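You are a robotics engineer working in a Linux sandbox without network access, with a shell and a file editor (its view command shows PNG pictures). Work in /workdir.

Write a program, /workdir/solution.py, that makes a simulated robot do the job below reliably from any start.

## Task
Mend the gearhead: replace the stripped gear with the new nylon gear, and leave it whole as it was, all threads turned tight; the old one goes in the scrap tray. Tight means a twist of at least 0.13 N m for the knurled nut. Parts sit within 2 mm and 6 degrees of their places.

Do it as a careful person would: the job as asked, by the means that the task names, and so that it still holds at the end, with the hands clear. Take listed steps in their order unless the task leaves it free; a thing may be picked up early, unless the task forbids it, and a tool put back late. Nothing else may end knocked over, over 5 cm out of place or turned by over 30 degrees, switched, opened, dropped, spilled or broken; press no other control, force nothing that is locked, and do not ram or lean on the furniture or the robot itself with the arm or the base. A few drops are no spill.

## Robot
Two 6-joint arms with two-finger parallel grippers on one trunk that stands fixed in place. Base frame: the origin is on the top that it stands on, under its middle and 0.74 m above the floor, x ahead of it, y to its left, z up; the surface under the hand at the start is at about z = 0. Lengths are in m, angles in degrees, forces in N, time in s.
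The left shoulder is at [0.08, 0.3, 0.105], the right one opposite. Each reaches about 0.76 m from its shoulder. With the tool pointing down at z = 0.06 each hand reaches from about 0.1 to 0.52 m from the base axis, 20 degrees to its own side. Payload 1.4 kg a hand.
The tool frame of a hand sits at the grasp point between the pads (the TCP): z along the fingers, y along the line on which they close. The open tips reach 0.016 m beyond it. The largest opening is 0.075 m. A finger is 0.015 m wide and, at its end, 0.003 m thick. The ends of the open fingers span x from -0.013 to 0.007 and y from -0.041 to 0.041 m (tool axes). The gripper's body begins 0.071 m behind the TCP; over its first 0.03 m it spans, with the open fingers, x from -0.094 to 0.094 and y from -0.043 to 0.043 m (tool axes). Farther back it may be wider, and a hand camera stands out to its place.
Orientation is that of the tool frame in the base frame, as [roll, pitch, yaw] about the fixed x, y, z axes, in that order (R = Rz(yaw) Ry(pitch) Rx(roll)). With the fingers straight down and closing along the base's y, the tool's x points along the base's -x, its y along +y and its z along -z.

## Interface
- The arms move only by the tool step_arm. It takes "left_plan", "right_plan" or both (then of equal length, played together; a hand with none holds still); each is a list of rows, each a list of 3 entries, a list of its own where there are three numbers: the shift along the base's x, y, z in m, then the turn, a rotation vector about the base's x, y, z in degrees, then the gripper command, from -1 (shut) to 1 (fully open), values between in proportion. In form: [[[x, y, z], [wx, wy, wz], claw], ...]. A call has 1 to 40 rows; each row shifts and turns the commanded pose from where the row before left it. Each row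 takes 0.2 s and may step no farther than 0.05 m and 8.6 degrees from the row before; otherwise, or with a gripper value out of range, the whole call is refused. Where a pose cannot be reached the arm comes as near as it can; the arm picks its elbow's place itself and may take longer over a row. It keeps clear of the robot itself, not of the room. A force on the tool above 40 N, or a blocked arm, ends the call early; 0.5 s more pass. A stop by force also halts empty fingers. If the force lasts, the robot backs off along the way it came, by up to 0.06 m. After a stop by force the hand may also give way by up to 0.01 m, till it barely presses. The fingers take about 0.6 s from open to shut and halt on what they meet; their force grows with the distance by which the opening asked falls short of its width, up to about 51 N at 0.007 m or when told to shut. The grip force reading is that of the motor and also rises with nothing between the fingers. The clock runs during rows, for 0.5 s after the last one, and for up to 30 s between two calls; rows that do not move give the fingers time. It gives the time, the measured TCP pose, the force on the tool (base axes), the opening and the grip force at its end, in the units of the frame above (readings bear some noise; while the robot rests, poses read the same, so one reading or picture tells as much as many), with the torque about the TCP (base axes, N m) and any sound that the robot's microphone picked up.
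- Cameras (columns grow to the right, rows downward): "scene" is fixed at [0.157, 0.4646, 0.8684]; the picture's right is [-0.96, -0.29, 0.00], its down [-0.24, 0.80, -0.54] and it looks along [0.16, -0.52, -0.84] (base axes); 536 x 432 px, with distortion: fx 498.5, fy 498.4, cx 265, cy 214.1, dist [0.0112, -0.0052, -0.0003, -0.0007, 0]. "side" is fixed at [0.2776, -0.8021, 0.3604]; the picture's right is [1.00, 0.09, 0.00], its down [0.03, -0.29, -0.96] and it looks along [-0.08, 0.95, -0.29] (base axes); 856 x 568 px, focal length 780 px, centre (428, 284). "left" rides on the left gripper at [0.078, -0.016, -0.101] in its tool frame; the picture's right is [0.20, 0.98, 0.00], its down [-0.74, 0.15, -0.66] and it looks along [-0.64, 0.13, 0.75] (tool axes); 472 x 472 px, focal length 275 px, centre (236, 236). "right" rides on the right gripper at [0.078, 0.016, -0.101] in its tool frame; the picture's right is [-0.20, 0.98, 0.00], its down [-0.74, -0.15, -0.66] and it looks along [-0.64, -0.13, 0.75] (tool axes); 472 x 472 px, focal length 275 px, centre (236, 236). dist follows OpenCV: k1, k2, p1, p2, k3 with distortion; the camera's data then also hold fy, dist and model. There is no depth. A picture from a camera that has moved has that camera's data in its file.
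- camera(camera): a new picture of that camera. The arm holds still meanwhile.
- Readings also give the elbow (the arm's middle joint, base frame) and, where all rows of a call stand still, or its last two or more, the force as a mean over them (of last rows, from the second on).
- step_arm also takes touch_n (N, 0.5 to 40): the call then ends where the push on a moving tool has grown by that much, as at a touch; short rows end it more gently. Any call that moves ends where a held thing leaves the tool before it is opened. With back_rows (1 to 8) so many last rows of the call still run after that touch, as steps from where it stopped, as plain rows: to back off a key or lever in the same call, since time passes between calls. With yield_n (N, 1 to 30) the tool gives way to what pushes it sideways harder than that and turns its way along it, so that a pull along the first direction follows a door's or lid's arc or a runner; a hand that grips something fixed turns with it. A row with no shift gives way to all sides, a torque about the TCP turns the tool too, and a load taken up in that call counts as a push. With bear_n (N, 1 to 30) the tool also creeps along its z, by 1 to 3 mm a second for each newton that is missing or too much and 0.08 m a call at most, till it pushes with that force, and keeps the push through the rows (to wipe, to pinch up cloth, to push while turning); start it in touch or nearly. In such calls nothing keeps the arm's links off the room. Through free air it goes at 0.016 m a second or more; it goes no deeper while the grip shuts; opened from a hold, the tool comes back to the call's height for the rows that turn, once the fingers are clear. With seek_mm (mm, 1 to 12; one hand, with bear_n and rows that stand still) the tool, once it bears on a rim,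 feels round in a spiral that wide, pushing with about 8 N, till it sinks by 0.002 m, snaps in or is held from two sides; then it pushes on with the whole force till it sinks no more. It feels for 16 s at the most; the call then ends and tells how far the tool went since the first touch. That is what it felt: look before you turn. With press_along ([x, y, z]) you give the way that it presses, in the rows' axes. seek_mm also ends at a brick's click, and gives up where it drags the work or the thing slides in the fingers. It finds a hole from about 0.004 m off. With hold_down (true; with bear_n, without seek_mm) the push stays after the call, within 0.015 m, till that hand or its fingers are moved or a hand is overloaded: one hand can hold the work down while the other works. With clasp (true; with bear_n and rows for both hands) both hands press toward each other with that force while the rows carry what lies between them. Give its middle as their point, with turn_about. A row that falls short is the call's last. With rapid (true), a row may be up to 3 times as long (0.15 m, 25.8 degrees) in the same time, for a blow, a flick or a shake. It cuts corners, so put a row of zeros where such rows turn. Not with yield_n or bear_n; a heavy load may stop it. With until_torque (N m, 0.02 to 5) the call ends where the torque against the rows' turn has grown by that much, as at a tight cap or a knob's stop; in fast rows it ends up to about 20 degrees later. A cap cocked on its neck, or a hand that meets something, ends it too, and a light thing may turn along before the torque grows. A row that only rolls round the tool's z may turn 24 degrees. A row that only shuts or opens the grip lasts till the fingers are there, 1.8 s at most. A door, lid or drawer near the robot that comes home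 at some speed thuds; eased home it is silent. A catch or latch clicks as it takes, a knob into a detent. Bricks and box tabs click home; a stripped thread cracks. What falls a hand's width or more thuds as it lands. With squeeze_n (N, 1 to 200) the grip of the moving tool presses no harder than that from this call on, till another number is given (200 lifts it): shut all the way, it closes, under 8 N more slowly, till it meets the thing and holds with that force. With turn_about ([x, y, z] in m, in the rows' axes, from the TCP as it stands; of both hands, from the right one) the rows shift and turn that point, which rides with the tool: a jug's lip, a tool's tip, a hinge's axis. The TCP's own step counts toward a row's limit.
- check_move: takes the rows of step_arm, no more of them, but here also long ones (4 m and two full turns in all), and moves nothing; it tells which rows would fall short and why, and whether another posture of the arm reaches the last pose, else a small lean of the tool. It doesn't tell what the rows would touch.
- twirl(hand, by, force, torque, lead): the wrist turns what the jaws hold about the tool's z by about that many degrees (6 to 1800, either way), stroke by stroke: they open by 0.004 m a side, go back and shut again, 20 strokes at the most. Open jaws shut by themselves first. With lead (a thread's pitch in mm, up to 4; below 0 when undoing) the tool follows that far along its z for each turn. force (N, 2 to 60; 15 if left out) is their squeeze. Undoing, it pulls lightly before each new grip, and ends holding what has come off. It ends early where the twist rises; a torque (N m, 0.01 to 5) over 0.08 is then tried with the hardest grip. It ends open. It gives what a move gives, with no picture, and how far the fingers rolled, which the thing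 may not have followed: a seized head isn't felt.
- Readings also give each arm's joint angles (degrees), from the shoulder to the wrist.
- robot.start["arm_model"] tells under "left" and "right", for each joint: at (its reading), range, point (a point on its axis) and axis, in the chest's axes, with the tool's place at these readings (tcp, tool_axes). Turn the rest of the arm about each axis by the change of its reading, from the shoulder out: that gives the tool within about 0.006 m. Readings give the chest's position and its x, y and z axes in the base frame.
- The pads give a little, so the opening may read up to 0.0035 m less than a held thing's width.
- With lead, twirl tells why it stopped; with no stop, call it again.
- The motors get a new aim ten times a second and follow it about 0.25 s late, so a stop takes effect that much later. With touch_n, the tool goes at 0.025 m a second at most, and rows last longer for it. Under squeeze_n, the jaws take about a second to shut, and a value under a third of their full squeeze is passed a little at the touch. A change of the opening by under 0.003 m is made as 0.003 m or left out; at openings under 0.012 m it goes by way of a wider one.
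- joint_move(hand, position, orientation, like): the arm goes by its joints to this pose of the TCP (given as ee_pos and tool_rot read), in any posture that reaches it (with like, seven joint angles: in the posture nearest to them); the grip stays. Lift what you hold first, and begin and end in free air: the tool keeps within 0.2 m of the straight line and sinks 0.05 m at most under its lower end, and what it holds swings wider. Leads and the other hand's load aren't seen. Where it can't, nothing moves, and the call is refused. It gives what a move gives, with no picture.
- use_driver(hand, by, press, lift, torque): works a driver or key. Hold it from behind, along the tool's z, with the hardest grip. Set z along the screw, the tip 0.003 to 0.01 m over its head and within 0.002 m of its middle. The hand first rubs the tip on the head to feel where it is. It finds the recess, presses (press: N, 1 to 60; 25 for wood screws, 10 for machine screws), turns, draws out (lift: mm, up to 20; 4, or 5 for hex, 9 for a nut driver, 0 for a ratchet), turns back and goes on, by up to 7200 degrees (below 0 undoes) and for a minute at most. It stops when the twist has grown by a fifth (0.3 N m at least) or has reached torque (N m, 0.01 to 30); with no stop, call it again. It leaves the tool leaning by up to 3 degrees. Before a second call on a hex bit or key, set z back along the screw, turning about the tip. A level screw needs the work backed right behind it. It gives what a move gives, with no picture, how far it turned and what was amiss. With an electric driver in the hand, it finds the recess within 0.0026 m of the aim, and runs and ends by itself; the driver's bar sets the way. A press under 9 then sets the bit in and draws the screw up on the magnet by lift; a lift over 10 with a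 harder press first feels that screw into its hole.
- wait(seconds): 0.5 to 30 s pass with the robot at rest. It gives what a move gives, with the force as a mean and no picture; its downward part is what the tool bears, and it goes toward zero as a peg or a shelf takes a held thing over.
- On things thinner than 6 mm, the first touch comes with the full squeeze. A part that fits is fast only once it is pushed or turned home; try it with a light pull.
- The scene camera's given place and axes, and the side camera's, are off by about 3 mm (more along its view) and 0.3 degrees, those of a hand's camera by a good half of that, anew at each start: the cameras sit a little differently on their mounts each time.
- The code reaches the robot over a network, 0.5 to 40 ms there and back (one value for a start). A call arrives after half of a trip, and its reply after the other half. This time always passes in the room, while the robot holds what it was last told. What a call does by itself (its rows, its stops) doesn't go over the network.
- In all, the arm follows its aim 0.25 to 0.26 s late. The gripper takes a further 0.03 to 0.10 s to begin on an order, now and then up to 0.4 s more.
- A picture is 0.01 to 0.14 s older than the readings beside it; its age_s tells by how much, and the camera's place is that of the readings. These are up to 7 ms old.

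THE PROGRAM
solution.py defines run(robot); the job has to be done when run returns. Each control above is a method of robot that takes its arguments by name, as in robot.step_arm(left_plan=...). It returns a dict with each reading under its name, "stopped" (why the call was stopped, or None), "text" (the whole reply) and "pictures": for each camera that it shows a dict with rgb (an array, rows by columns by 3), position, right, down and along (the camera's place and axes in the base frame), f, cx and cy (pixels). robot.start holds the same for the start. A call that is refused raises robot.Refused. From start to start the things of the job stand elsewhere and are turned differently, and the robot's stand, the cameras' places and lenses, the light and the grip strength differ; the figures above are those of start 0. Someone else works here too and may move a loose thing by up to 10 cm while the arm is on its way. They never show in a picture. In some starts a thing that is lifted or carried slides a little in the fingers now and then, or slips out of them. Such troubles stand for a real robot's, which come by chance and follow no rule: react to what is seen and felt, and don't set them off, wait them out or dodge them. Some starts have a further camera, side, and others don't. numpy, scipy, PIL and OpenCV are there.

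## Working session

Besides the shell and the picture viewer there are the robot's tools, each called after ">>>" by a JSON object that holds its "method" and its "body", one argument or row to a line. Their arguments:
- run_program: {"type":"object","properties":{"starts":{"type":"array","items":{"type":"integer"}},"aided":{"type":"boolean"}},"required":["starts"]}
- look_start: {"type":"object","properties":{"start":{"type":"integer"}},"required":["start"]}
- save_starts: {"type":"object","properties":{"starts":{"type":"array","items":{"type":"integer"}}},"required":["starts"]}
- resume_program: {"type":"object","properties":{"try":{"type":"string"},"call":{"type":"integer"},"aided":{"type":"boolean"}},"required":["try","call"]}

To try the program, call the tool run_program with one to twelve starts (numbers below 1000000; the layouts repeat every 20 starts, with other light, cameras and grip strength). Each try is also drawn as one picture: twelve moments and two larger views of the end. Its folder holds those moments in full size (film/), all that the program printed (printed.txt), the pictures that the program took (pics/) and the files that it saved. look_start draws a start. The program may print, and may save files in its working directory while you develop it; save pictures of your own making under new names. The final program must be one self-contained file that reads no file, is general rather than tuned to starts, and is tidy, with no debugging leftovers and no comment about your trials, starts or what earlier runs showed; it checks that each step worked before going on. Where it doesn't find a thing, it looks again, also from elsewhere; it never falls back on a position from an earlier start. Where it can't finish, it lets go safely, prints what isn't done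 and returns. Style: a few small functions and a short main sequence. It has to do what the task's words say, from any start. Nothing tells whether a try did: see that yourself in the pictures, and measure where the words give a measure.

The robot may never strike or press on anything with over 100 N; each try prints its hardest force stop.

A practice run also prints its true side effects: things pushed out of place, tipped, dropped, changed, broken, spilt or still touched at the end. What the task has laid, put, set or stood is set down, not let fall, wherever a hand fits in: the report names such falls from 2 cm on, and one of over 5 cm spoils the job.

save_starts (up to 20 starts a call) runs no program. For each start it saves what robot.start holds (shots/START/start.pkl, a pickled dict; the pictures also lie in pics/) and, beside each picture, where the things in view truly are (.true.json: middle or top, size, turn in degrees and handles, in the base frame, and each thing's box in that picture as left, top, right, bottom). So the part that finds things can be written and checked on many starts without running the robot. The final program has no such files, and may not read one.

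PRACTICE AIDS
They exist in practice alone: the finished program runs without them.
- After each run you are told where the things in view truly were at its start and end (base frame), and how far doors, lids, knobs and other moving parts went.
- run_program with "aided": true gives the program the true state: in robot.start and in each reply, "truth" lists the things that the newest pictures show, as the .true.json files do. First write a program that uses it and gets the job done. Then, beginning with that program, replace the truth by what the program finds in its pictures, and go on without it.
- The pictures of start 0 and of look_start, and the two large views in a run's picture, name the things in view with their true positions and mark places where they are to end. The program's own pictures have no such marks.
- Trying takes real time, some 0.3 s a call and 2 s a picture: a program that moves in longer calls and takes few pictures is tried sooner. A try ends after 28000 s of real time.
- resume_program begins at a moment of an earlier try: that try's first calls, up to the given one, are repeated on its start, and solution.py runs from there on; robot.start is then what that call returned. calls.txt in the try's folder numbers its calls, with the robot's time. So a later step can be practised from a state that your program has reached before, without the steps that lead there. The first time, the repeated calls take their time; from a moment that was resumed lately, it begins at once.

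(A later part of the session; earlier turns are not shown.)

```bash
cd /workdir; cat dev/c2_arm.py dev/c3_model.py
```

```text
# ---------------------------------------------------------------- the arms

OPEN = 75 * MM
TIP = 16 * MM
TRAVEL = 0.125
FINGER = np.array([(6.31, 16.92, -34.01), (6.14, 7.54, -11.16), (6.09, 2.64, 16.28),
                   (5.18, 0.12, 16.40), (-6.34, -0.07, 15.44), (-33.6, 0.97, -15.68)]) * MM
JOINTS = [0, 1, 3, 4, 5, 6]
PITCH, ROLL = 3, 5
STILL = "still"


class Chain:
    """The arm's geometry as its motors read it."""

    def __init__(self, start, side):
        model, chest = start["arm_model"][side], np.array(start["chest position"])
        self.zero = np.array(model["at"])[JOINTS] * DEG
        self.limits = np.array(model["range"])[JOINTS] * DEG
        self.points = np.array(model["point"])[JOINTS] + chest
        self.axes = np.array(model["axis"])[JOINTS]
        self.tool = pose(model["tcp"] + chest, Rotation.from_matrix(np.transpose(model["tool_axes"])).as_matrix())

    def forward(self, angles):
        """The tool's pose and its derivatives by the joints."""
        T, axes, points = np.eye(4), [], []
        for axis, point, angle in zip(self.axes, self.points, angles - self.zero):
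            axes.append(T[:3, :3] @ axis)
            points.append(apply(T, point))
            R = turn(axis * angle)
            T = T @ pose(point - R @ point, R)
        T = T @ self.tool
        return T, np.vstack([np.cross(axes, T[:3, 3] - points).T, np.transpose(axes)])

    def solve(self, T):
        """Joint angles for a tool pose that points about down; None if it is too far off."""
        bearing = np.arctan2(*(T[:3, 3] - self.points[0])[1::-1])
        angles = np.array([0, 15, 105, 60, 90, 0]) * DEG
        angles[[0, ROLL]] = [bearing, wrap(heading(T) - bearing)] * np.sign(self.axes[[0, ROLL], 2])
        for _ in range(40):
            now, J = self.forward(angles)
            miss = gap(T, now)
            if np.abs(miss).max() < 2e-6:
                return angles
            step = np.linalg.solve(J.T @ J + 1e-6 * np.eye(6), J.T @ miss)
            angles = angles + step * min(1, 0.4 / np.abs(step).max())
        return None


class Arm:
    """One arm. It learns from its camera how far its true pose lies from its readings."""

    def __init__(self, robot, side):
        self.robot, self.side, self.reply = robot, side, robot.start
        self.chain = Chain(robot.start, side)
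        self.foot = self.chain.points[0]
        self.aim, self.jaws, self.load = self.reading(), OPEN, None
        # Errors of the six joints, of the arm's foot (shift, turn) and of the tool's place.
        self.error = np.zeros(15)
        self.spread = np.diag(np.repeat([0.015, 0.035, 0.014, 0.01, 0.0005], 3) ** 2)
        self.looked_at, self.fixes = self.angles(), 0
        self.mount = inverse(self.aim) @ View(robot.start["pictures"][side]).pose

    def read(self, name):
        return self.reply[f"{self.side}_{name}"]

    def reading(self):
        return pose(self.read("ee_pos"), Rotation.from_euler("xyz", self.read("tool_rot"), True).as_matrix())

    def angles(self):
        exact = self.chain.solve(self.reading())
        return np.array(self.read("joint angles"))[JOINTS] * DEG if exact is None else exact

    def model(self, angles, error):
        T = self.chain.forward(angles + error[:6])[0] @ pose(error[12:])
        return nudge(pose(self.foot), error[6:12]) @ pose(-self.foot) @ T

    def pose(self):
        """Where the tool truly is."""
        return self.model(self.angles(), self.error)

    def lag(self):
        """The step from the tool to where it is told to be."""
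        return gap(self.aim, self.reading())

    def bearing(self, place):
        return np.arctan2(place[1] - self.foot[1], place[0] - self.foot[0])

    def facing(self, place, roll=0.0):
        return down(place, self.bearing(place) + roll)

    def angles_for(self, T):
        """The joint readings that put the tool truly at T, and the outward lean that this takes."""
        foot = nudge(pose(self.foot), self.error[6:12]) @ pose(-self.foot)
        axis, lean = turn([0, 0, self.bearing(T[:3, 3])]) @ [0, -1, 0], 0.0
        low, high = (self.chain.limits + [DEG, -DEG]).T
        for _ in range(12):
            angles = self.chain.solve(inverse(foot) @ nudge(T, np.r_[0, 0, 0, axis * lean]) @ pose(-self.error[12:]))
            if angles is not None:
                angles = angles - self.error[:6]
                if angles[PITCH] < high[PITCH]:
                    return (angles, lean) if (low < angles).all() and (angles < high).all() else (None, np.inf)
            lean += 8 * DEG if angles is None else 0.5 * (angles[PITCH] - high[PITCH]) + 0.2 * DEG
        return None, np.inf

    def lean(self, *poses):
        return max(self.angles_for(T)[1] for T in poses)

    def aim_for(self, T):
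        angles = self.angles_for(T)[0]
        if angles is None:
            raise Trouble(f"the {self.side} hand cannot reach {T[:3, 3].round(3)}")
        return self.chain.forward(angles)[0]

    def play(self, rows, **options):
        """Runs rows, each a step of the aim and an opening of the jaws."""
        plan = [[step[:3].tolist(), (step[3:] / DEG).tolist(), float(np.clip(2 * jaws / OPEN - 1, -1, 1))]
                for step, jaws in rows]
        self.reply = self.robot.step_arm(**{f"{self.side}_plan": plan}, **options)
        for step, self.jaws in rows:
            self.aim = nudge(self.aim, step)
        if self.reply["stopped"] or any("out of reach" in key for key in self.reply):
            self.aim = self.reading()
            return False
        return True

    def move(self, *items, pace=0.045, spin=8.3 * DEG, **options):
        """Goes through items: true poses, openings of the jaws and STILL. Tells whether it got through."""
        rows, last, jaws = [], self.aim, self.jaws
        for item in items:
            if isinstance(item, np.ndarray):
                aim = self.aim_for(item)
                whole, last = gap(aim, last), aim
                count = int(max(norm(whole[:3]) / pace, norm(whole[3:]) / spin)) + 1
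                rows += [(whole / count, jaws)] * count
            else:
                jaws = jaws if item is STILL else item
                rows.append((np.zeros(6), jaws))
        return all(self.play(rows[first:first + 40], **options) for first in range(0, len(rows), 40))

    def settle(self, T, within=0.7 * MM, tries=4):
        """Creeps onto T against the friction of the joints."""
        for _ in range(tries):
            miss = gap(self.aim_for(T), self.reading())
            if norm(miss[:3] * [1, 1, 0.5]) < within and norm(miss[3:]) < DEG:
                break
            self.play([(0.7 * np.clip(miss, -0.02, 0.02), self.jaws)])

    def way(self, start, end, step=0.04, spin=7 * DEG):
        """Poses from start to end; the wrist rolls the way that its range allows."""
        rolls = [wrap(heading(T) - self.bearing(T[:3, 3])) for T in (start, end)]
        tilts = [gap(T, down(T[:3, 3], heading(T))) for T in (start, end)]
        shift, swing = end[:3, 3] - start[:3, 3], wrap(self.bearing(end[:3, 3]) - self.bearing(start[:3, 3]))
        count = int(max(norm(shift) / step, abs(rolls[1] - rolls[0] + swing) / spin)) + 1
        return [nudge(self.facing(start[:3, 3] + s * shift, rolls[0] + s * (rolls[1] - rolls[0])),
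                      tilts[0] + s * (tilts[1] - tilts[0])) for s in np.arange(1, count + 1) / count]

    def travel(self, T, jaws=None):
        """Rises, sets the jaws, and goes at a safe height to the pose above T."""
        here = self.pose()
        above = at_height(here, max(TRAVEL, here[2, 3]))
        rise = [*self.way(here, above), STILL if jaws is None else jaws]
        if self.load is not None:
            return self.move(*rise, *self.way(above, at_height(T, TRAVEL)))
        return self.swing(*rise, *self.way(above, at_height(T, TRAVEL), 0.05, 20 * DEG))

    def swing(self, *items, **options):
        return self.move(*items, pace=0.07, spin=25 * DEG, rapid=True, **options)

    def fingers(self, sign):
        return FINGER * [1, sign, 1] + [0, sign * self.read("opening") / 2, 0]

    def look(self):
        """A picture from the hand, with the gripper masked."""
        view = View(self.robot.camera(camera=self.side)["pictures"][self.side])
        for sign in (-1, 1):
            points = view.project(self.fingers(sign), self.mount)
            flanks = points[[-1, 0]] + 8 * (points[[-1, 0]] - points[[-2, 1]])
            outline = np.int32(np.vstack([points, flanks]))
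            cv2.fillPoly(view.blocked, [outline], 1)
            cv2.polylines(view.blocked, [outline], True, 1, 5)
        view.blocked[int(view.project(np.array([0, 0, -0.055]), self.mount)[1]):] = 1
        view.pose = self.pose() @ self.mount
        return view

    def find_mount(self):
        """Measures the camera's place on the hand from the open fingers."""
        view = View(self.robot.camera(camera=self.side)["pictures"][self.side])
        outline = np.concatenate([path(self.fingers(sign), 1.5 * MM) for sign in (-1, 1)])
        shift = view.best_shift(view.project(outline, self.mount), 12)
        guess = np.r_[-self.mount[:3, :2] @ (shift / view.focal) * 0.13, 0, 0, 0]
        fit = Fit(view, lambda x: view.project(outline, nudge(self.mount, x)), lambda x: True,
                  doubt(3, 0.12), (6, 4, 3, 2, 1.5, 1.5), guess)
        note("mount", view, fit)
        if fit.share > 0.7:
            self.mount = nudge(self.mount, fit.x)
        return fit.share > 0.7

    def locate(self, view, frame, shape):
        """Corrects the arm's errors from a picture of a known shape that stands at frame."""
        angles = self.angles()
        travel = np.minimum(np.abs(angles - self.looked_at) / (10 * DEG), 1)
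        drift = (0.3 + travel) * [0.05, 0.05, 0.05, 0.1, 0.1, 0.2] * DEG
        spread = self.spread + np.diag(np.r_[drift, np.zeros(9)] ** 2)
        camera = self.model(angles, self.error) @ self.mount
        H = slopes(lambda d: gap(self.model(angles, self.error + d) @ self.mount, camera), 15)
        prior, points = H @ spread @ H.T, apply(frame, shape.pairs)

        def draw(x):
            return view.project(points, nudge(camera, x))

        def shown(x):
            return shape.shown(apply(inverse(frame), camera[:3, 3] + x[:3]))

        fits = [Fit(view, draw, shown, prior, spans) for spans in ((3, 2, 1.5, 1.5), (7, 5, 3, 2, 1.5, 1.5))]
        if prior[3, 3] > DEG ** 2:
            for roll in np.arange(-6, 7, 2) * DEG:
                guess = np.r_[0, 0, 0, camera[:3, 2] * roll]
                pairs = draw(guess)
                shift = view.best_shift(pairs[shown(guess) & view.free(pairs[:, 0])], 56) / view.focal
                guess[3:] += 0.85 * camera[:3, :3] @ [shift[1], -shift[0], 0]
                fits.append(Fit(view, draw, shown, prior, (10, 8, 6, 4, 3, 2, 1.5, 1.5), guess))
        fit = max(fits, key=lambda fit: fit.count * fit.share)
        note("locate", view, fit)
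        if fit.share < 0.6 or fit.count < 40:
            return False
        gain = spread @ H.T @ np.linalg.inv(prior)
        self.error = self.error + gain @ fit.x
        for _ in range(3):
            self.error += gain @ gap(nudge(camera, fit.x), self.model(angles, self.error) @ self.mount)
        self.spread = spread - gain @ (prior - fit.spread) @ gain.T
        self.looked_at, self.fixes = angles, self.fixes + 1
        return True


# ---------------------------------------------------------------- the things
# The gearhead's frame lies on the bench under the middle of its cover, the output shaft toward -y.
# A part's frame lies in the middle of its underside.

STUDS = [np.array([x * 19.5, y * 59]) * MM for y in (-1, 1) for x in (-1, 1)]
SHAFT = np.array([0, -29.8]) * MM
BASE_TOP, COVER_TOP, STUD_TOP = 24 * MM, 53 * MM, 59 * MM
AXIS = (0, 0)
FIXTURE = [block(AXIS, 0.0445, 0.1047, 0, 0.009), block(AXIS, 0.0175, 0.092, 0, 0.022),
           block(AXIS, 0.029, 0.068, 0, 0.066), block(SHAFT, 0.005, 0.005, 0, 0.077)]


class Kind:
    """What a thing looks like and how it is held."""

    def __init__(self, shape, rim, height, colour="other", width=0.0, hold=0.0):
        self.shape, self.rim, self.height, self.colour = shape, rim, height, colour
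        self.width, self.hold = width, hold
        reach = np.linalg.norm(rim[:, 0, :2], axis=1)
        self.round, self.radius = np.ptp(reach) < MM, reach.max()
        self.margin = min(0.25 * reach.min(), 6 * MM)
        self.yaws = [0] if self.round else np.arange(0, 180, 5) * DEG
        self.hull = np.vstack([shape.pairs[:, 0], rim[:, 0], rim[:, 0] * [1, 1, 0]])


class Part:
    def __init__(self, name, kind, seat=None):
        self.name, self.kind, self.seat = name, kind, seat
        self.pose, self.fitted = seat, seat is not None

    def hull(self):
        return apply(self.pose, self.kind.hull)


def cover_edges(z):
    edges = [rectangle(-0.0121, 0.0121, -0.0081, 0.0422, z + 0.0002)]
    for s in (-1, 1):
        edges += [line((s * 0.029, -0.046, z), (s * 0.029, 0.046, z)),
                  line((-0.009, s * 0.068, z), (0.009, s * 0.068, z))]
    return edges


def nut_edges(centre, z):
    return [ring(centre, 0.0092, z + 0.013, 27), ring(centre, 0.003, z + 0.013, 10)]


NUT = Kind(Shape(nut_edges(AXIS, 0)), ring(AXIS, 0.0092, 0.013), 0.013, width=0.0175, hold=0.0215)
COVER = Kind(Shape(cover_edges(0.029)), rectangle(-0.029, 0.029, -0.068, 0.068, 0.029, 0.012), 0.034,
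             "blue", width=0.057, hold=0.028)
GEAR = Kind(Shape([ring(AXIS, 0.02, 0.007, 40)]), ring(AXIS, 0.02, 0.007, 20), 0.015)
TRAY = Kind(Shape([rectangle(-0.065, 0.065, -0.05, 0.05, 0.035)]),
            rectangle(-0.065, 0.065, -0.05, 0.05, 0.035, 0.012), 0.035, "red")


def gearhead_shape(nuts, closed):
    edges = [rectangle(-0.0445, 0.0445, -0.1047, 0.1047, 0.0053)]
    blocks = [block(AXIS, 0.0285, 0.0675, 0, 0.0525), block(SHAFT, 0.004, 0.004, 0, 0.076),
              block(AXIS, 0.016, 0.091, 0, 0.017)]
    for s in (-1, 1):
        edges.append(path([(-0.0174, s * 0.07, 0.018), (-0.0174, s * 0.0916, 0.018),
                           (0.0174, s * 0.0916, 0.018), (0.0174, s * 0.07, 0.018)]))
    if closed:
        edges += cover_edges(COVER_TOP) + [ring(SHAFT, 0.0038, 0.0767, 10)]
    for stud in nuts:
        edges += nut_edges(stud, COVER_TOP)
        blocks.append(block(stud, 0.009, 0.009, 0, 0.065))
    return Shape(edges, blocks=blocks)


def find_gearhead(view):
    """The gearhead's frame in a picture of the bench, or None."""
    score, cover = view.search(COVER, np.array([0.3, 0, BASE_TOP]), 0.3)
    if score < 0.3:
        return None
    guesses = [at_height(cover, 0) @ level((x * MM, y * MM, 0), flip)
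               for flip in (0, np.pi) for x in (-3, 3) for y in range(-18, 19, 6)]
    fit = view.measure(gearhead_shape(STUDS, True), guesses, doubt([10, 10, 0.01], [0.01, 0.01, 5]))
    note("gearhead", view, fit, score)
    return level(fit.pose[:3, 3], heading(fit.pose)) if fit.share > 0.68 and fit.count > 80 else None
```

```bash
cd /workdir; cat dev/c4_bench.py dev/c5_job.py dev/e6.py dev/devtools.py dev/build.sh dev/show.sh
```

```text
# ---------------------------------------------------------------- the bench

CELL = 4 * MM


def hand_points(jaws):
    """Points on the outside of the fingers, of the gripper's body and of its camera, in the tool frame."""
    fingers = [(x, side * (jaws / 2 + thick), TIP - rise) for rise in np.arange(0, 0.09, 0.008) for side in (-1, 1)
               for x, thick in ((0.007, 0.003 + 0.3 * rise), (-rise / 2, 0.003 + 0.2 * rise), (-0.007 - rise, 0.003))]
    body = [(x, y, -0.071) for x in np.arange(-0.1, 0.11, 0.02) for y in (-0.045, 0, 0.045)]
    return np.array(fingers + body)


class Bench:
    """A map of where the mat is bare."""

    def __init__(self):
        self.corner = np.array([-0.1, -0.6])
        self.places = np.stack(np.meshgrid(np.arange(200), np.arange(300), [0]), -1)[:, :, 0] * CELL
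        self.places[..., :2] += self.corner
        self.bare = np.zeros(self.places.shape[:2], bool)

    def cells(self, points):
        index = ((points[..., :2] - self.corner) / CELL).round().astype(np.int32)
        return np.clip(index, 0, np.array(self.bare.shape[::-1]) - 1)

    def patch(self, points):
        return cv2.fillPoly(np.zeros(self.bare.shape, np.uint8), [cv2.convexHull(self.cells(points))], 1) > 0

    def see(self, view):
        """Takes in a picture, and gives the cells where it shows something other than mat."""
        other, blocked = np.moveaxis(sample(np.dstack([view.mask("other"), view.blocked]), view.project(self.places)), 2, 0)
        shown = (blocked < 0.1) & (np.linalg.norm(self.places - view.pose[:3, 3], axis=2) < 2.2 * view.pose[2, 3])
        self.bare |= shown & (other < 0.5)
        return shown & (other >= 0.5)

    def heights(self, hulls, skip=None):
        """How high things stand; what is not known may rise steeply from its edge."""
        known = np.zeros(self.bare.shape, np.float32)
        for hull in hulls:
            known = np.maximum(known, self.patch(hull) * np.float32(hull[:, 2].max()))
        near = known > 0 if skip is None else (known > 0) | self.patch(skip)
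        unknown = ~self.bare & (cv2.dilate(np.uint8(near), np.ones((5, 5))) == 0)
        depth = cv2.distanceTransform(np.uint8(unknown), cv2.DIST_L2, 3) * CELL
        return np.maximum(known, np.minimum(3 * depth, 0.02 + 1.4 * depth))

    def room(self, heights, T, jaws):
        """How far the hand at T stays above what stands round it."""
        points = apply(T, hand_points(jaws))
        below = cv2.dilate(heights, np.ones((3, 3)))[tuple(self.cells(points).T[::-1])]
        return np.where(below > 0, points[:, 2] - below, 1).min()

    def spots(self, heights, kind, yaw, near):
        """Poses in which a thing has bare mat all round it, the nearest first."""
        rim = self.cells(apply(level(np.r_[self.corner + 25 * CELL, 0], yaw), kind.rim[:, 0]))
        taken = cv2.dilate(np.uint8(heights > 0), cv2.fillPoly(np.zeros((51, 51), np.uint8), [rim], 1))
        places = self.places[::2, ::2][cv2.distanceTransform(1 - taken, cv2.DIST_L2, 3)[::2, ::2] * CELL > 0.026]
        return [level(place, yaw) for place in places[np.argsort(np.linalg.norm(places - near, axis=1))]]


# ---------------------------------------------------------------- the job

MAST = block(AXIS, 0.04, 0.04, 0, 1)
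SPAN = 116 * DEG
LEAD = 1 * MM / (2 * np.pi)
NUT_JAWS = 27 * MM


class Job:
    def __init__(self, robot):
        self.robot, self.bench, self.frame = robot, Bench(), None
        self.arms = [Arm(robot, side) for side in ("right", "left")]
        self.resting = set()

    # ------------------------------------------------------------ looking

    def rest(self, arm):
        if arm not in self.resting:
            arm.travel(arm.facing(arm.foot + [0.2, 0.1 * arm.foot[1], 0]))
            self.resting.add(arm)

    def use(self, arm):
        for other in self.arms:
            if other is not arm:
                self.rest(other)
        self.resting.discard(arm)
        return arm

    def overviews(self):
        for name in ("scene", "side"):
            if name in self.robot.start["pictures"]:
                yield View(self.robot.camera(camera=name)["pictures"][name])

    def survey(self):
        """Finds the gearhead, and lays out its parts."""
        for arm in self.arms:
            self.rest(arm)
            arm.find_mount()
        views = [View(self.robot.start["pictures"]["scene"]), *self.overviews()]
        frames = (find_gearhead(view) for view in views)
        self.frame = next((frame for frame in frames if frame is not None), None)
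        if self.frame is None:
            raise Trouble("the gearhead is not in sight")
        for view in views[:2]:
            self.bench.see(view)
        self.nuts = [Part("nut", NUT, self.frame @ pose([*stud, COVER_TOP])) for stud in STUDS]
        self.cover = Part("cover", COVER, self.frame @ pose([0, 0, BASE_TOP]))
        self.new_gear, self.tray = Part("new gear", GEAR), Part("scrap tray", TRAY)
        self.parts = [*self.nuts, self.cover, self.new_gear, self.tray]
        for part in self.new_gear, self.tray:
            score, found = max((self.search(view, part) for view in views), key=lambda result: result[0])
            part.pose = found if score > 0.7 else None

    def hulls(self, skip=None):
        """The things on the bench whose places are known."""
        loose = [part for part in self.parts if part.pose is not None and not part.fitted and part is not skip]
        return [apply(self.frame, corners(box)) for box in FIXTURE] + [part.hull() for part in loose]

    def search(self, view, part, near=None, reach=0.42):
        near = self.frame[:3, 3] if near is None else near * [1, 1, 0]
        return view.without(self.hulls(part)).search(part.kind, near, reach)

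    def sight(self, arm):
        """Looks with a hand, and corrects its pose by the gearhead. Gives the view and whether that worked."""
        view = arm.look()
        held = [] if arm.load is None else [apply(arm.pose() @ arm.load.hold, arm.load.kind.hull)]
        nuts = [stud for stud, nut in zip(STUDS, self.nuts) if nut.fitted]
        clear = view.without(held)
        located = arm.locate(clear, self.frame, gearhead_shape(nuts, self.cover.fitted))
        view.pose = clear.pose = arm.pose() @ arm.mount
        self.taken = self.bench.see(clear) if arm.fixes else np.zeros_like(self.bench.bare)
        note("at", apply(inverse(self.frame), arm.pose()[:3, 3]) * 1000)
        return view, located

    def heights(self, part):
        return self.bench.heights(self.hulls(part) + [corners(MAST)], None if part.pose is None else part.hull())

    # ------------------------------------------------------------ carrying

    def grasp(self, arm, part, T, heights):
        """The best tool pose for a part that stands at T, with its cost."""
        place, best = apply(T, [0, 0, part.kind.hold]), (np.inf, None)
        rolls = np.arange(-105, 106, 15) * DEG
        if not part.kind.round:
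            rolls = wrap(heading(T) + np.array([0.5, -0.5]) * np.pi - arm.bearing(place))
        for roll in rolls:
            tool = arm.facing(place, roll)
            tight = max(0, 0.01 - self.bench.room(heights, tool, part.kind.width + 0.014))
            cost = tight / (2 * MM) + 0.2 * abs(roll)
            if cost < best[0]:
                best = min(best, (cost + arm.lean(raised(tool, 0.03)) / DEG, tool), key=lambda choice: choice[0])
        return best

    def take(self, arm, part):
        """Notes how a part sits in the shut fingers."""
        if abs(arm.read("opening") - part.kind.width) > 0.004:
            raise Trouble(f"the {part.name} is not in the fingers")
        part.hold = inverse(arm.pose()) @ part.pose
        arm.load, part.pose, part.fitted = part, None, False

    def release(self, arm):
        part, arm.load = arm.load, None
        T = arm.pose() @ part.hold
        part.pose = level(T[:3, 3] * [1, 1, 0], heading(T))
        arm.move(arm.pose(), STILL, min(OPEN, part.kind.width + 0.012))

    def set_down(self, arm, tool):
        """Lowers the held part till it stands, and lets go."""
        arm.move(raised(tool, 0.012), pace=0.03)
        arm.move(raised(tool, -0.004), STILL, pace=0.008)
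        note("set down", (arm.pose()[2, 3] - tool[2, 3]) * 1000)
        self.release(arm)

    def park(self, arm):
        """Stands the held part on bare mat near the gearhead."""
        part = arm.load
        for _ in range(3):
            heights = self.heights(part)
            spots = self.bench.spots(heights, part.kind, heading(self.frame), self.frame[:3, 3])
            for spot in spots[:400]:
                if not 0.19 < norm((spot[:3, 3] - arm.foot)[:2]) < 0.39:
                    continue
                cost, tool = self.grasp(arm, part, spot, heights)
                if cost < 1:
                    break
            else:
                raise Trouble(f"there is no room for the {part.name}")
            tool = at_height(tool, part.hold[2, 3])
            arm.travel(tool)
            self.sight(arm)
            patch = self.bench.patch(apply(spot, part.kind.hull))
            note("spot", (spot[:3, 3] * 1000, cost, (patch & self.taken).sum(), patch.sum()))
            if (patch & self.taken).sum() < 0.3 * patch.sum():
                return self.set_down(arm, tool)
            self.bench.bare &= ~self.taken
        raise Trouble(f"there is no room for the {part.name}")

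    # ------------------------------------------------------------ the nuts

    def nut_arm(self, nut):
        place = apply(nut.seat, [0, 0, NUT.hold + 0.012])
        return min(self.arms, key=lambda arm: norm(place - arm.foot))

    def stroke(self, arm, place, start, end, step=20 * DEG):
        """Tool poses that roll about a nut's axis and follow its thread."""
        count = int(abs(end - start) / step) + 1
        return [arm.facing(place + [0, 0, LEAD * (roll - start)], roll) for roll in np.linspace(start, end, count + 1)[1:]]

    def span(self, arm, place):
        """The wrist's range of roll at a place."""
        return [sign * next((span for span in SPAN - np.arange(0, 60, 4) * DEG
                             if arm.lean(arm.facing(place, sign * span)) < 10 * DEG), 0) for sign in (-1, 1)]

    def unscrew(self, nut):
        arm = self.use(self.nut_arm(nut))
        place = apply(nut.seat, [0, 0, NUT.hold])
        for roll in (0, 80 * DEG, -80 * DEG) if arm.fixes < 3 else (80 * DEG,):
            arm.travel(arm.facing(place, roll), NUT_JAWS)
            self.sight(arm)
        low, high = self.span(arm, place)
        arm.travel(arm.facing(place, low))
        arm.move(arm.facing(place + [0, 0, 0.025], low))
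        if not self.sight(arm)[1]:
            raise Trouble("the gearhead is not where it was seen")
        arm.move(arm.facing(place, low), pace=0.012)
        arm.settle(arm.facing(place, low), 1.2 * MM, 2)
        back = []
        for count in range(14):
            out = self.stroke(arm, place, low, high)
            arm.swing(*back, 0.0, *out, raised(out[-1], 0.008), STILL)
            note("stroke", (count, arm.lag()[:3] * 1000, arm.lag()[5] / DEG))
            if arm.read("opening") < NUT.width - 0.004:
                raise Trouble("the fingers have come off a nut")
            place = place + [0, 0, LEAD * (high - low)]
            if arm.lag()[2] < 0.004 and count > 4:
                break
            back = [out[-1], NUT_JAWS, *self.stroke(arm, place, high, low, 23 * DEG), STILL]
        else:
            raise Trouble("a nut does not come off")
        nut.pose = level(apply(arm.pose(), [0, 0, NUT.hold]))
        self.take(arm, nut)
        self.park(arm)

    # ------------------------------------------------------------ the cover

    def open_cover(self):
        cover = self.cover
        place = apply(cover.seat, [0, 0, COVER.hold])
        tools = [(arm, down(place, heading(self.frame) + side * np.pi / 2)) for arm in self.arms for side in (-1, 1)]
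        arm, tool = min(tools, key=lambda choice: choice[0].lean(raised(choice[1], 0.06)) + 0.01 * norm(place - choice[0].foot))
        self.use(arm).travel(tool, OPEN)
        self.sight(arm)
        arm.move(raised(tool, 0.025))
        self.sight(arm)
        arm.move(tool, pace=0.012)
        arm.settle(tool)
        self.sight(arm)
        arm.move(0.0, STILL)
        self.take(arm, cover)
        for rise in (0.012, 0.03, 0.062):
            arm.move(*arm.way(arm.pose(), raised(tool, rise), 0.006), STILL, STILL)
            self.sight(arm)
        self.park(arm)

def run(robot):
    robot=Spy(robot)
    job=Job(robot)
    try:
        job.survey()
        for nut in job.nuts: job.unscrew(nut)
        job.open_cover()
        for arm in job.arms:
            job.use(arm)
            for y,roll,z in ((0,0,.125),(-.03,-80,.105),(0,80,.105),(.03,-40,.105)):
                T=arm.facing(apply(job.frame,[0,y,z]),roll*DEG)
                if arm.lean(T)>12*DEG: continue
                pass
                if y==0 and roll==0: arm.travel(T,OPEN)
                else: arm.move(*arm.way(arm.pose(),T))
                job.sight(arm)
        for arm in job.arms: job.rest(arm)
        list(job.overviews())
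    except Trouble as e:
        print('trouble',e)
import pickle,time,os,sys,numpy as np,cv2
np.set_printoptions(precision=3,suppress=True,linewidth=200)
T0=time.time(); LOG=[None]; CNT=[0]; QUIET=[False,False]
def load(run):
    out=[]
    with open('/workdir/runs/%s/trace.pkl'%run,'rb') as f:
        while True:
            try: out.append(pickle.load(f))
            except EOFError: return out
def log(*a):
    if any(QUIET): return
    if LOG[0] is None: LOG[0]=open('log.txt','a',buffering=1)
    print(*a,file=LOG[0])
def note(tag,view=None,fit=None,*more):
    if any(QUIET): return
    if fit is None: return log('  #',tag,*[np.round(v,2) if isinstance(v,(float,np.ndarray)) else v for v in (view if isinstance(view,tuple) else (view,))])
    log('  #',tag,'share %.2f n %d'%(fit.share,fit.count),np.round(fit.x*1000,1),*more)
    im=cv2.resize(view.rgb[...,::-1],None,fx=2,fy=2,interpolation=cv2.INTER_CUBIC).copy()
    for p,s,h in zip(fit.pixels,fit.seen,fit.hit):
        if s: cv2.circle(im,tuple(np.int32(np.clip((p+.5)*16,-1e5,1e5))),8,(0,0,255) if h else (255,0,255),-1,cv2.LINE_AA,3)
    os.makedirs('fits',exist_ok=True); cv2.imwrite('fits/%03d_%s.jpg'%(CNT[0],tag.replace(' ','_')),im[:720])
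def brief(t):
    return ' | '.join('%s %s t%s y%s'%(x['name'][:14],(np.array(x['centre'])*1000).round().astype(int).tolist(),x['tilt'],int(x['yaw'])) for x in t if 'centre' in x and x['name'].split()[-1] in('nut','gear','cover'))
class Spy:
    def __init__(s,r,replay=None):
        s.r=r; s.start=r.start; s.Refused=r.Refused; s.f=open('trace.pkl','wb'); s.tr=None; s.old=[]
        if replay:
            s.old=load(replay[0])[:replay[1]+1]; s.start=s.old.pop(0)[2]; QUIET[0]=True
        pickle.dump(('start',{},s.start),s.f); s.last=s.start
    def __getattr__(s,name):
        def f(**kw):
            t=time.time(); CNT[0]+=1
            if not s.old: QUIET[0]=False
            try:
                if s.old:
                    n,kw0,r=s.old.pop(0)
                    if n!=name: QUIET[0]=False; log('REPLAY MISMATCH',CNT[0],n,name); raise SystemExit('replay mismatch')
                    kw=kw0
                else: r=getattr(s.r,name)(**kw)
            except s.Refused as e: log(CNT[0],name,'REFUSED',e); raise
            s.last=r
            pickle.dump((name,kw,{k:v for k,v in r.items() if k!='text'}),s.f); s.f.flush()
            h=kw.get('hand') or ('left' if 'left_plan' in kw else 'right')
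            o={k:(round(v,3) if isinstance(v,float) else v) for k,v in kw.items() if not k.endswith('plan')}
            if name=='camera': log(CNT[0],name,kw['camera'])
            else:
                pl=kw.get(h+'_plan'); d=''
                if pl: d='n%d d%s w%s g%.1f'%(len(pl),(np.sum([x[0] for x in pl],0)*1000).round(1),np.sum([x[1] for x in pl],0).round(1),(pl[-1][2]+1)*37.5)
                ex=[f'{k}: {v}' for k,v in r.items() if k not in ('text','truth','pictures','stopped','clock') and not k.startswith(('left_','right_','chest')) and 'joints allow' not in k]
                o.pop('rapid',0)
                if 'clock' in r: log(CNT[0],name[:4],h[0],d,o or '','-> t%.0f/%.0f'%(r['clock'],time.time()-T0),(np.array(r[h+'_ee_pos'])*1000).round(1),'F',r.get(h+'_mean force',r[h+'_wrist_force']),'Mz',r[h+'_moment'][2],'o%.1f gf%.0f'%(r[h+'_opening']*1000,r[h+'_finger_force']),r['stopped'] or '',*ex)
                else: log(CNT[0],name,o,*ex)
            if r.get('truth'):
                b=set(brief(r['truth']).split(' | '))
                if s.tr is not None and b-s.tr: log('     truth:',' | '.join(sorted(b-s.tr)))
                s.tr=b
            return r
        return f
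def save(name,obj): pickle.dump(obj,open(name+'.pkl','wb'))
#!/bin/bash
# build.sh main.py : concatenates the parts with the development hooks
cd /workdir/dev
( echo "import sys; sys.path.insert(0,'/workdir/dev')"; echo "from devtools import *"; cat c[0-9]_*.py; cat "$1" ) > ../solution.py
python3 -m py_compile ../solution.py && rm -rf ../__pycache__
#!/bin/bash
# show.sh run [from [to]] : compact log
awk -v a=${2:-0} -v b=${3:-99999} '/^[0-9]+ /{n=$1} n>=a&&n<=b' /workdir/runs/$1/log.txt | sed -E 's/knurled //g; s/ +/ /g; s/\[ /[/g; s/stopped in row.*//; s/gearhead //g' | cut -c1-${W:-170}
```

```bash
cd /workdir; cat dev/off.py dev/fake.py dev/lay.py dev/zoom.py; ls runs/010_start16 runs/010_start16/pics | head -80; dev/show.sh 010_start16 100
```

```text
"""offline replay of a run: gives the module namespace and all views with their final poses"""
import sys,os,pickle,numpy as np,cv2
sys.path.insert(0,'/workdir/dev')
import devtools
class Done(BaseException): pass
def replay(run,src=None):
    tr=devtools.load(run); ns={}
    os.makedirs('/tmp/off',exist_ok=True); os.chdir('/tmp/off')
    exec(compile(open(src or '/workdir/runs/%s/solution.py'%run).read(),'sol','exec'),ns)
    views={}; arms={}
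    V=ns['View']; old=V.__init__
    def init(s,*a,**k):
        old(s,*a,**k); views[devtools.CNT[0]]=s
    V.__init__=init
    A=ns['Arm']; olda=A.__init__
    def inita(s,*a,**k):
        olda(s,*a,**k); arms[s.side]=s
    A.__init__=inita
    class R:
        start=tr[0][2]
        class Refused(Exception): pass
        def __getattr__(s,n): raise Done()
    S=devtools.Spy
    ns['Spy']=lambda r,rep=None:S(r,(run,len(tr)))
    devtools.CNT[0]=0
    try: ns['run'](R())
    except Done: pass
    V.__init__=old; A.__init__=olda
    os.chdir('/workdir')
    return ns,views,arms,tr
def draw(view,pts,crop,k,out=None,col=(0,0,255)):
    x0,y0,x1,y1=crop
    im=cv2.resize(view.rgb[y0:y1,x0:x1,::-1],None,fx=k,fy=k,interpolation=cv2.INTER_CUBIC).copy()
    if pts is not None:
        for p in view.project(np.reshape(pts,(-1,3))):
            cv2.circle(im,tuple(np.int32(np.clip((p-[x0,y0]+.5)*k*8,-1e5,1e5))),10,col,-1,cv2.LINE_AA,3)
    if out: cv2.imwrite(out,im)
    return im
def ortho(view,frame,z,box,k=8):
    "top view of the plane at height z; box in mm x0,x1,y0,y1; x to the right, y up"
    x0,x1,y0,y1=box
    X,Y=np.meshgrid(np.arange(x0,x1,1/k),np.arange(y1,y0,-1/k))
    P=np.stack([X,Y,np.full_like(X,z)],-1)/1000@frame[:3,:3].T+frame[:3,3]
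    uv=view.project(P).astype(np.float32)
    im=cv2.remap(view.rgb[...,::-1].copy(),uv[...,0],uv[...,1],cv2.INTER_CUBIC)
    for x in range(-(-x0//10)*10,x1,10):
        cv2.line(im,(int((x-x0)*k),0),(int((x-x0)*k),8),(0,0,255)); cv2.putText(im,str(x),(int((x-x0)*k)-8,20),0,.35,(0,0,255))
    for y in range(-(-y0//10)*10,y1,10):
        cv2.line(im,(0,int((y1-y)*k)),(8,int((y1-y)*k)),(0,0,255)); cv2.putText(im,str(y),(10,int((y1-y)*k)+4),0,.35,(0,0,255))
    return im
def tile(ims,out,W=1900):
    rows=[];cur=[];w=0
    for z in ims:
        if cur and w+z.shape[1]>W: rows.append(cur);cur=[];w=0
        cur.append(z);w+=z.shape[1]
    rows.append(cur)
    def cat(r):
        h=max(z.shape[0] for z in r); return np.hstack([np.pad(z,((0,h-z.shape[0]),(0,0),(0,0))) for z in r])
    rows=[cat(r) for r in rows]; w=max(r.shape[1] for r in rows)
    cv2.imwrite(out,np.vstack([np.pad(r,((0,0),(0,w-r.shape[1]),(0,0))) for r in rows]))
"""kinematic stand-in: checks row limits and reach for all layouts"""
import sys,os,copy,time; sys.path.insert(0,'/workdir/dev')
import numpy as np,cv2,lay,devtools,off
from scipy.spatial.transform import Rotation as Ro
os.makedirs('/tmp/off',exist_ok=True); os.chdir('/tmp/off')
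src=open('/workdir/solution.py').read(); ims=[]
for s in map(int,sys.argv[1:]) if sys.argv[1:] else range(20):
    ns={}; exec(compile(src,'/workdir/solution.py','exec'),ns); st=lay.start(s); J={}
    ns['Spy']=lambda r,*a:r; ns['note']=lambda *a:None
    oi=ns['Job'].__init__
    def ini(self,r): oi(self,r); J['job']=self
    ns['Job'].__init__=ini
    def loc(self,*a): self.fixes+=1; return True
    ns['Arm'].locate=loc; ns['Arm'].find_mount=lambda s:True
    def sight(self,arm):
        arm.fixes+=1; self.taken=np.zeros_like(self.bench.bare); R.pics+=1
        return None,True
    ns['Job'].sight=sight
    ol=ns['Arm'].lag; cnt=[0]
    def lag(self):
        if sys._getframe(1).f_code.co_name=='unscrew':
            return np.r_[0,0,.008*(sys._getframe(1).f_locals['count']<8),0,0,0]
        return ol(self)
    ns['Arm'].lag=lag
    class R:
        start=st; cur=dict(st); t=0; pics=0; lean=0; track=[]
        class Refused(Exception): pass
        def camera(s,camera): return st
        def step_arm(s,rapid=False,**kw):
            for side in('left','right'):
                pl=kw.get(side+'_plan')
                if pl is None: continue
                assert 1<=len(pl)<=40
                p=np.array(R.cur[side+'_ee_pos']); M=Ro.from_euler('xyz',R.cur[side+'_tool_rot'],True)
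                for d,w,g in pl:
                    k=3 if rapid else 1
                    assert np.linalg.norm(d)<=.05*k and np.linalg.norm(w)<=8.6*k and -1<=g<=1
                    p=p+d; M=Ro.from_rotvec(w,degrees=True)*M; R.t+=.2; R.track.append(p)
                    R.lean=max(R.lean,np.degrees(np.arccos(min(1,-M.as_matrix()[2,2]))))
                R.t+=.5; R.cur=dict(R.cur); R.cur[side+'_ee_pos']=p.tolist(); R.cur[side+'_tool_rot']=M.as_euler('xyz',True).tolist()
                o=(g+1)*.0375
                if o<.005:
                    f=sys._getframe(1); o=.0175
                    while f:
                        if 'cover' in f.f_code.co_name: o=.057
                        f=f.f_back
                R.cur[side+'_opening']=o
            return R.cur
    t=time.time(); print(s,end=' '); ns['run'](R()); job=J['job']
    print('sim %.0f pics %d lean %.0f cpu %.1f'%(R.t,R.pics,R.lean,time.time()-t))
    H=job.bench.heights(job.hulls()); im=cv2.applyColorMap(np.uint8(np.clip(H/.08,0,1)*255),cv2.COLORMAP_VIRIDIS)
    for c in job.bench.cells(np.array(R.track)): im[c[1],c[0]]=(0,0,255)
    im=cv2.resize(im[40:260,20:170].transpose(1,0,2)[::-1,::-1],None,fx=1.7,fy=1.7,interpolation=cv2.INTER_NEAREST); cv2.putText(im,str(s),(5,20),0,.7,(0,0,0),2); ims.append(np.pad(im,((0,4),(0,4),(0,0))))
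off.tile(ims,'/workdir/pics/z1.png')
import pickle,json,glob,numpy as np
def truth(s):
    T={}
    for f in glob.glob(f'/workdir/shots/{s}/pics/*.true.json'):
        j=json.load(open(f)); j=j['things'] if isinstance(j,dict) and 'things' in j else j
        for t in j:
            T[t['name']]=t
    return T
def start(s): return pickle.load(open(f'/workdir/shots/{s}/start.pkl','rb'))
if __name__=='__main__':
    for s in range(20):
        T=truth(s); g=np.array(T['gearhead cover']['centre'][:2]); n=np.array(T['new nylon gear']['centre'][:2]); t=np.array(T['scrap tray']['centre'][:2]); l=T['gearhead leaflet']
        rr=lambda p:'%.2f/%.2f'%(np.hypot(*(p-[.06,.3])),np.hypot(*(p-[.06,-.3])))
        print(s,'G',g,rr(g),'new',n,'rel',((n-g)*1000).round(),rr(n),'tray',t,int(T['scrap tray']['yaw']),rr(t),'leaf',np.round(np.array(l['centre'][:2])-g,2),int(l['yaw']))
import sys,cv2,numpy as np
# zoom.py out scale file:x0,y0,x1,y1 ...
out=sys.argv[1]; k=float(sys.argv[2]); ims=[]
for a in sys.argv[3:]:
    f,_,b=a.partition(':'); im=cv2.imread(f)
    x0,y0,x1,y1=map(int,b.split(',')) if b else (0,0,im.shape[1],im.shape[0])
    z=cv2.resize(im[y0:y1,x0:x1],None,fx=k,fy=k,interpolation=cv2.INTER_CUBIC)
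    for x in range(-(-x0//20)*20,x1,20):
        X=int((x-x0+.5)*k); cv2.line(z,(X,0),(X,8),(0,0,255)); cv2.putText(z,str(x),(X-10,20),0,.35,(0,0,255))
    for y in range(-(-y0//20)*20,y1,20):
        Y=int((y-y0+.5)*k); cv2.line(z,(0,Y),(8,Y),(0,0,255)); cv2.putText(z,str(y),(10,Y+4),0,.35,(0,0,255))
    ims.append(z)
rows=[];cur=[];w=0
for z in ims:
    if cur and w+z.shape[1]>1900: rows.append(cur);cur=[];w=0
    cur.append(z);w+=z.shape[1]
rows.append(cur)
def cat(r):
    h=max(z.shape[0] for z in r); return np.hstack([np.pad(z,((0,h-z.shape[0]),(0,0),(0,0))) for z in r])
rows=[cat(r) for r in rows]; w=max(r.shape[1] for r in rows)
cv2.imwrite(out,np.vstack([np.pad(r,((0,0),(0,w-r.shape[1]),(0,0))) for r in rows]))
runs/010_start16:
calls.txt
film
film.png
fits
log.txt
pics
printed.txt
solution.py
trace.pkl

runs/010_start16/pics:
000_left.json
000_left.png
000_right.json
000_right.png
000_scene.json
000_scene.png
000_side.json
000_side.png
002_right.json
002_right.png
004_left.json
004_left.png
005_scene.json
005_scene.png
006_side.json
006_side.png
008_right.json
008_right.png
011_right.json
011_right.png
013_right.json
013_right.png
016_right.json
016_right.png
038_right.json
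038_right.png
044_right.json
044_right.png
048_right.json
048_right.png
070_right.json
070_right.png
076_right.json
076_right.png
079_right.json
079_right.png
098_right.json
098_right.png
103_right.json
103_right.png
107_right.json
107_right.png
125_right.json
125_right.png
130_right.json
130_right.png
132_right.json
132_right.png
136_right.json
136_right.png
139_right.json
139_right.png
141_right.json
141_right.png
144_right.json
144_right.png
146_right.json
146_right.png
151_right.json
151_right.png
153_right.json
153_right.png
155_right.json
155_right.png
158_right.json
158_right.png
161_left.json
161_left.png
100 step r n2 d[0.2 0.1 -47.8] w[0.1 -0.1 0.2] g75.0 -> t307/740 [268.5 -80.6 81.4] F [0.4, 0.7, 1.3] Mz 0.0 o75.0 gf0 
101 camera right
 # locate share 0.95 n 188 [0.2 -0.1 0.1 -0.3 0.3 0.6]
 # at [-2.62 2.32 82.66]
102 step r n3 d[-0.3 -0.1 -25.1] w[0. -0. -0.] g75.0 -> t309/743 [267.4 -82. 56.6] F [-0.4, 0.6, 0.0] Mz 0.04 o75.0 gf0 
103 step r n1 d[2.5 -0.7 -4.1] w[0.1 0. -0.3] g75.0 -> t309/744 [269.5 -82.2 53. ] F [-0.7, 0.4, 0.0] Mz 0.0 o75.0 gf0 
104 step r n1 d[1. -0.6 -1.6] w[-0. 0. -0.3] g75.0 -> t310/746 [271.1 -82.8 50.4] F [-0.5, 0.6, 1.0] Mz 0.01 o75.0 gf0 
105 camera right
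 # locate share 0.86 n 155 [-0.2 -0.2 0.1 -0.6 0.5 1. ]
 # at [-0.13 0.03 51.74]
106 step r n2 d[0. 0. 0.] w[0. 0. 0.] g0.0 -> t311/750 [271. -82.8 50.1] F [-0.72, -0.32, 0.63] Mz 0.02 o57.9 gf53 
107 step r n5 d[-3.1 1.6 17.6] w[-0. -0. 0.6] g0.0 -> t313/754 [269.4 -82. 59. ] F [0.62, -0.77, -3.47] Mz -0.04 o57.9 gf53 
 truth: cover [270, -80, 49] t0 y-90
108 camera right
 # locate share 0.07 n 3 [-0. -0. -0. 0. 0. -0.]
 # at [-1.88 0.81 60.3 ]
109 step r n6 d[0.1 0.1 18. ] w[0. -0. 0.] g0.0 -> t315/761 [270.1 -82.3 76.4] F [1.19, 0.95, -2.62] Mz -0.02 o57.9 gf53 
 truth: cover [270, -79, 67] t1 y-90
110 camera right
 truth: stripped gear [270, -79, 39] t0 y-90
 # locate share 0.02 n 1 [0. 0. -0. 0. -0. 0.]
 # at [-1.24 0.44 77.72]
111 step r n9 d[0.1 0.1 32. ] w[0. -0. 0.] g0.0 -> t317/768 [269.8 -80.1 110.5] F [-0.26, -0.92, -3.17] Mz 0.04 o57.9 gf53 
 truth: cover [270, -77, 101] t1 y-89
112 camera right
 # locate share 0.28 n 5 [-0. -0. 0. -0. 0. -0.]
 # at [-1.71 2.51 111.82]
113 step r n6 d[-151.1 -1.9 12. ] w[-0.9 -0.2 0. ] g0.0 -> t319/774 [117.2 -83.5 124.3] F [0.9, 0.3, -2.1] Mz 0.06 o57.9 gf53 
 truth: cover [115, -78, 113] t1 y-89
114 camera right
 truth: brass gear [270, -51, 31] t0 y-90
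 # locate share 0.95 n 78 [0.2 0.1 -0. 0.9 -0.4 2.2]
 # at [-155.16 0.23 124.65]
 # spot [116. -96. 0.] 0.05 0 516
115 step r n3 d[-0.2 -0.7 -85.6] w[-0.1 0. -0.1] g0.0 -> t320/778 [116.9 -82.2 40.5] F [1.3, -0.1, -1.9] Mz 0.02 o57.9 gf53 
 truth: cover [115, -78, 30] t0 y-90
116 step r n3 d[-0. -0.1 -16. ] w[-0. -0. 0.] g0.0 -> t321/781 [117.4 -82.5 28. ] F [0.4, 0.4, 1.8] Mz 0.03 o57.9 gf53 
 truth: cover [115, -79, 17] t0 y-90
 # set down 0.92
117 step r n3 d[-2.7 2.7 4.9] w[0.1 0.2 0.7] g69.0 -> t323/783 [115.6 -79.9 30.3] F [-0.17, -1.07, -1.47] Mz -0.01 o68.9 gf0 
 truth: cover [114, -77, 17] t0 y-89
118 step r n8 d[153.7 0. 96.6] w[-0.7 -0.3 -45.9] g75.0 -> t325/788 [266.9 -82.2 128.2] F [-2.2, -2.6, -2.2] Mz 0.02 o74.8 gf0 
119 camera right
 # locate share 0.61 n 85 [0.6 0.2 -0.2 2. -2.3 -1.4]
 # at [-3.34 0.56 128.62]
120 step r n13 d[-2.1 -28.7 -19.5] w[-2.6 0.8 -84.4] g75.0 -> t328/794 [265.8 -109.1 107.5] F [2.0, 1.2, 1.1] Mz 0.0 o74.8 gf0 
121 camera right
 # locate share 0.54 n 56 [0.1 0.4 -0.2 0.8 -0.3 -0.1]
 # at [-3.2 -27.88 107.32]
122 step r n24 d[1.5 28.2 -2.4] w[5.8 0.2 164.4] g75.0 -> t334/805 [267.3 -82. 105.9] F [-1.8, -1.7, -0.3] Mz -0.04 o74.8 gf0 
123 camera right
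 # locate share 0.96 n 69 [-0.5 -0.3 0.1 -0.4 0.3 -3.6]
 # at [-3.44 0.8 108.12]
124 step r n17 d[-0.2 30.1 2.2] w[-4.2 -0.6 -115.8] g75.0 -> t338/814 [266.9 -50.9 107.1] F [-0.7, -0.2, -0.5] Mz 0.02 o74.8 gf0 
125 camera right
 # locate share 0.54 n 89 [-0.2 0.5 -0.2 1.6 -1.1 2.7]
 # at [-3.39 32.04 107.04]
126 step r n8 d[-7.7 -258.8 19.9] w[1.1 -0.5 -17. ] g75.0 -> t340/819 [258.9 -309.3 126.6] F [2.5, -0.6, 1.7] Mz 0.03 o74.8 gf0 
127 step l n11 d[7.8 -425.6 -0. ] w[-8.8 -5.2 -70.8] g75.0 -> t343/825 [269.1 -93.4 128.2] F [-3.6, 5.4, -3.0] Mz 0.04 o75.0 gf0 
128 camera left
 # locate share 0.97 n 57 [-0.8 -9.7 -2.7 -22.7 4. -42.8]
 # at [-3.22 -11.66 126.97]
129 step l n12 d[5.3 -14.5 -18.4] w[10.1 -11.4 -78. ] g75.0 -> t346/832 [274.4 -109.3 105.6] F [-1.0, 4.2, -1.5] Mz 0.0 o75.0 gf0 
130 camera left
 # locate share 0.83 n 74 [3.9 -6.3 -0.9 22. 10.2 1.6]
 # at [4.08 -33.44 101.99]
131 step l n24 d[-1.6 33.6 -0.1] w[-5.2 17.4 160.3] g75.0 -> t352/843 [270.4 -76.3 103. ] F [3.6, -5.8, 2.6] Mz 0.0 o75.0 gf0 
132 camera left
 # locate share 1.00 n 135 [-2.2 0.6 -1.3 -1.3 -7.2 -1.6]
 # at [-2.76 0.66 100.63]
133 step l n17 d[-0.8 30. 2. ] w[3. -0.6 -117.9] g75.0 -> t356/852 [271.6 -45.7 105. ] F [-0.9, 1.7, -0.8] Mz 0.0 o75.0 gf0 
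134 camera left
 # locate share 0.92 n 173 [0.5 -0.8 -0.2 2.2 -0.4 4.6]
 # at [1.59 30.3 101.11]
135 step l n10 d[-12.8 399.5 20.8] w[0.1 -0.7 108.6] g75.0 -> t359/858 [257.9 353.8 128.1] F [-0.4, 0.4, 0.1] Mz -0.05 o75.0 gf0 
136 camera scene
137 camera side
```

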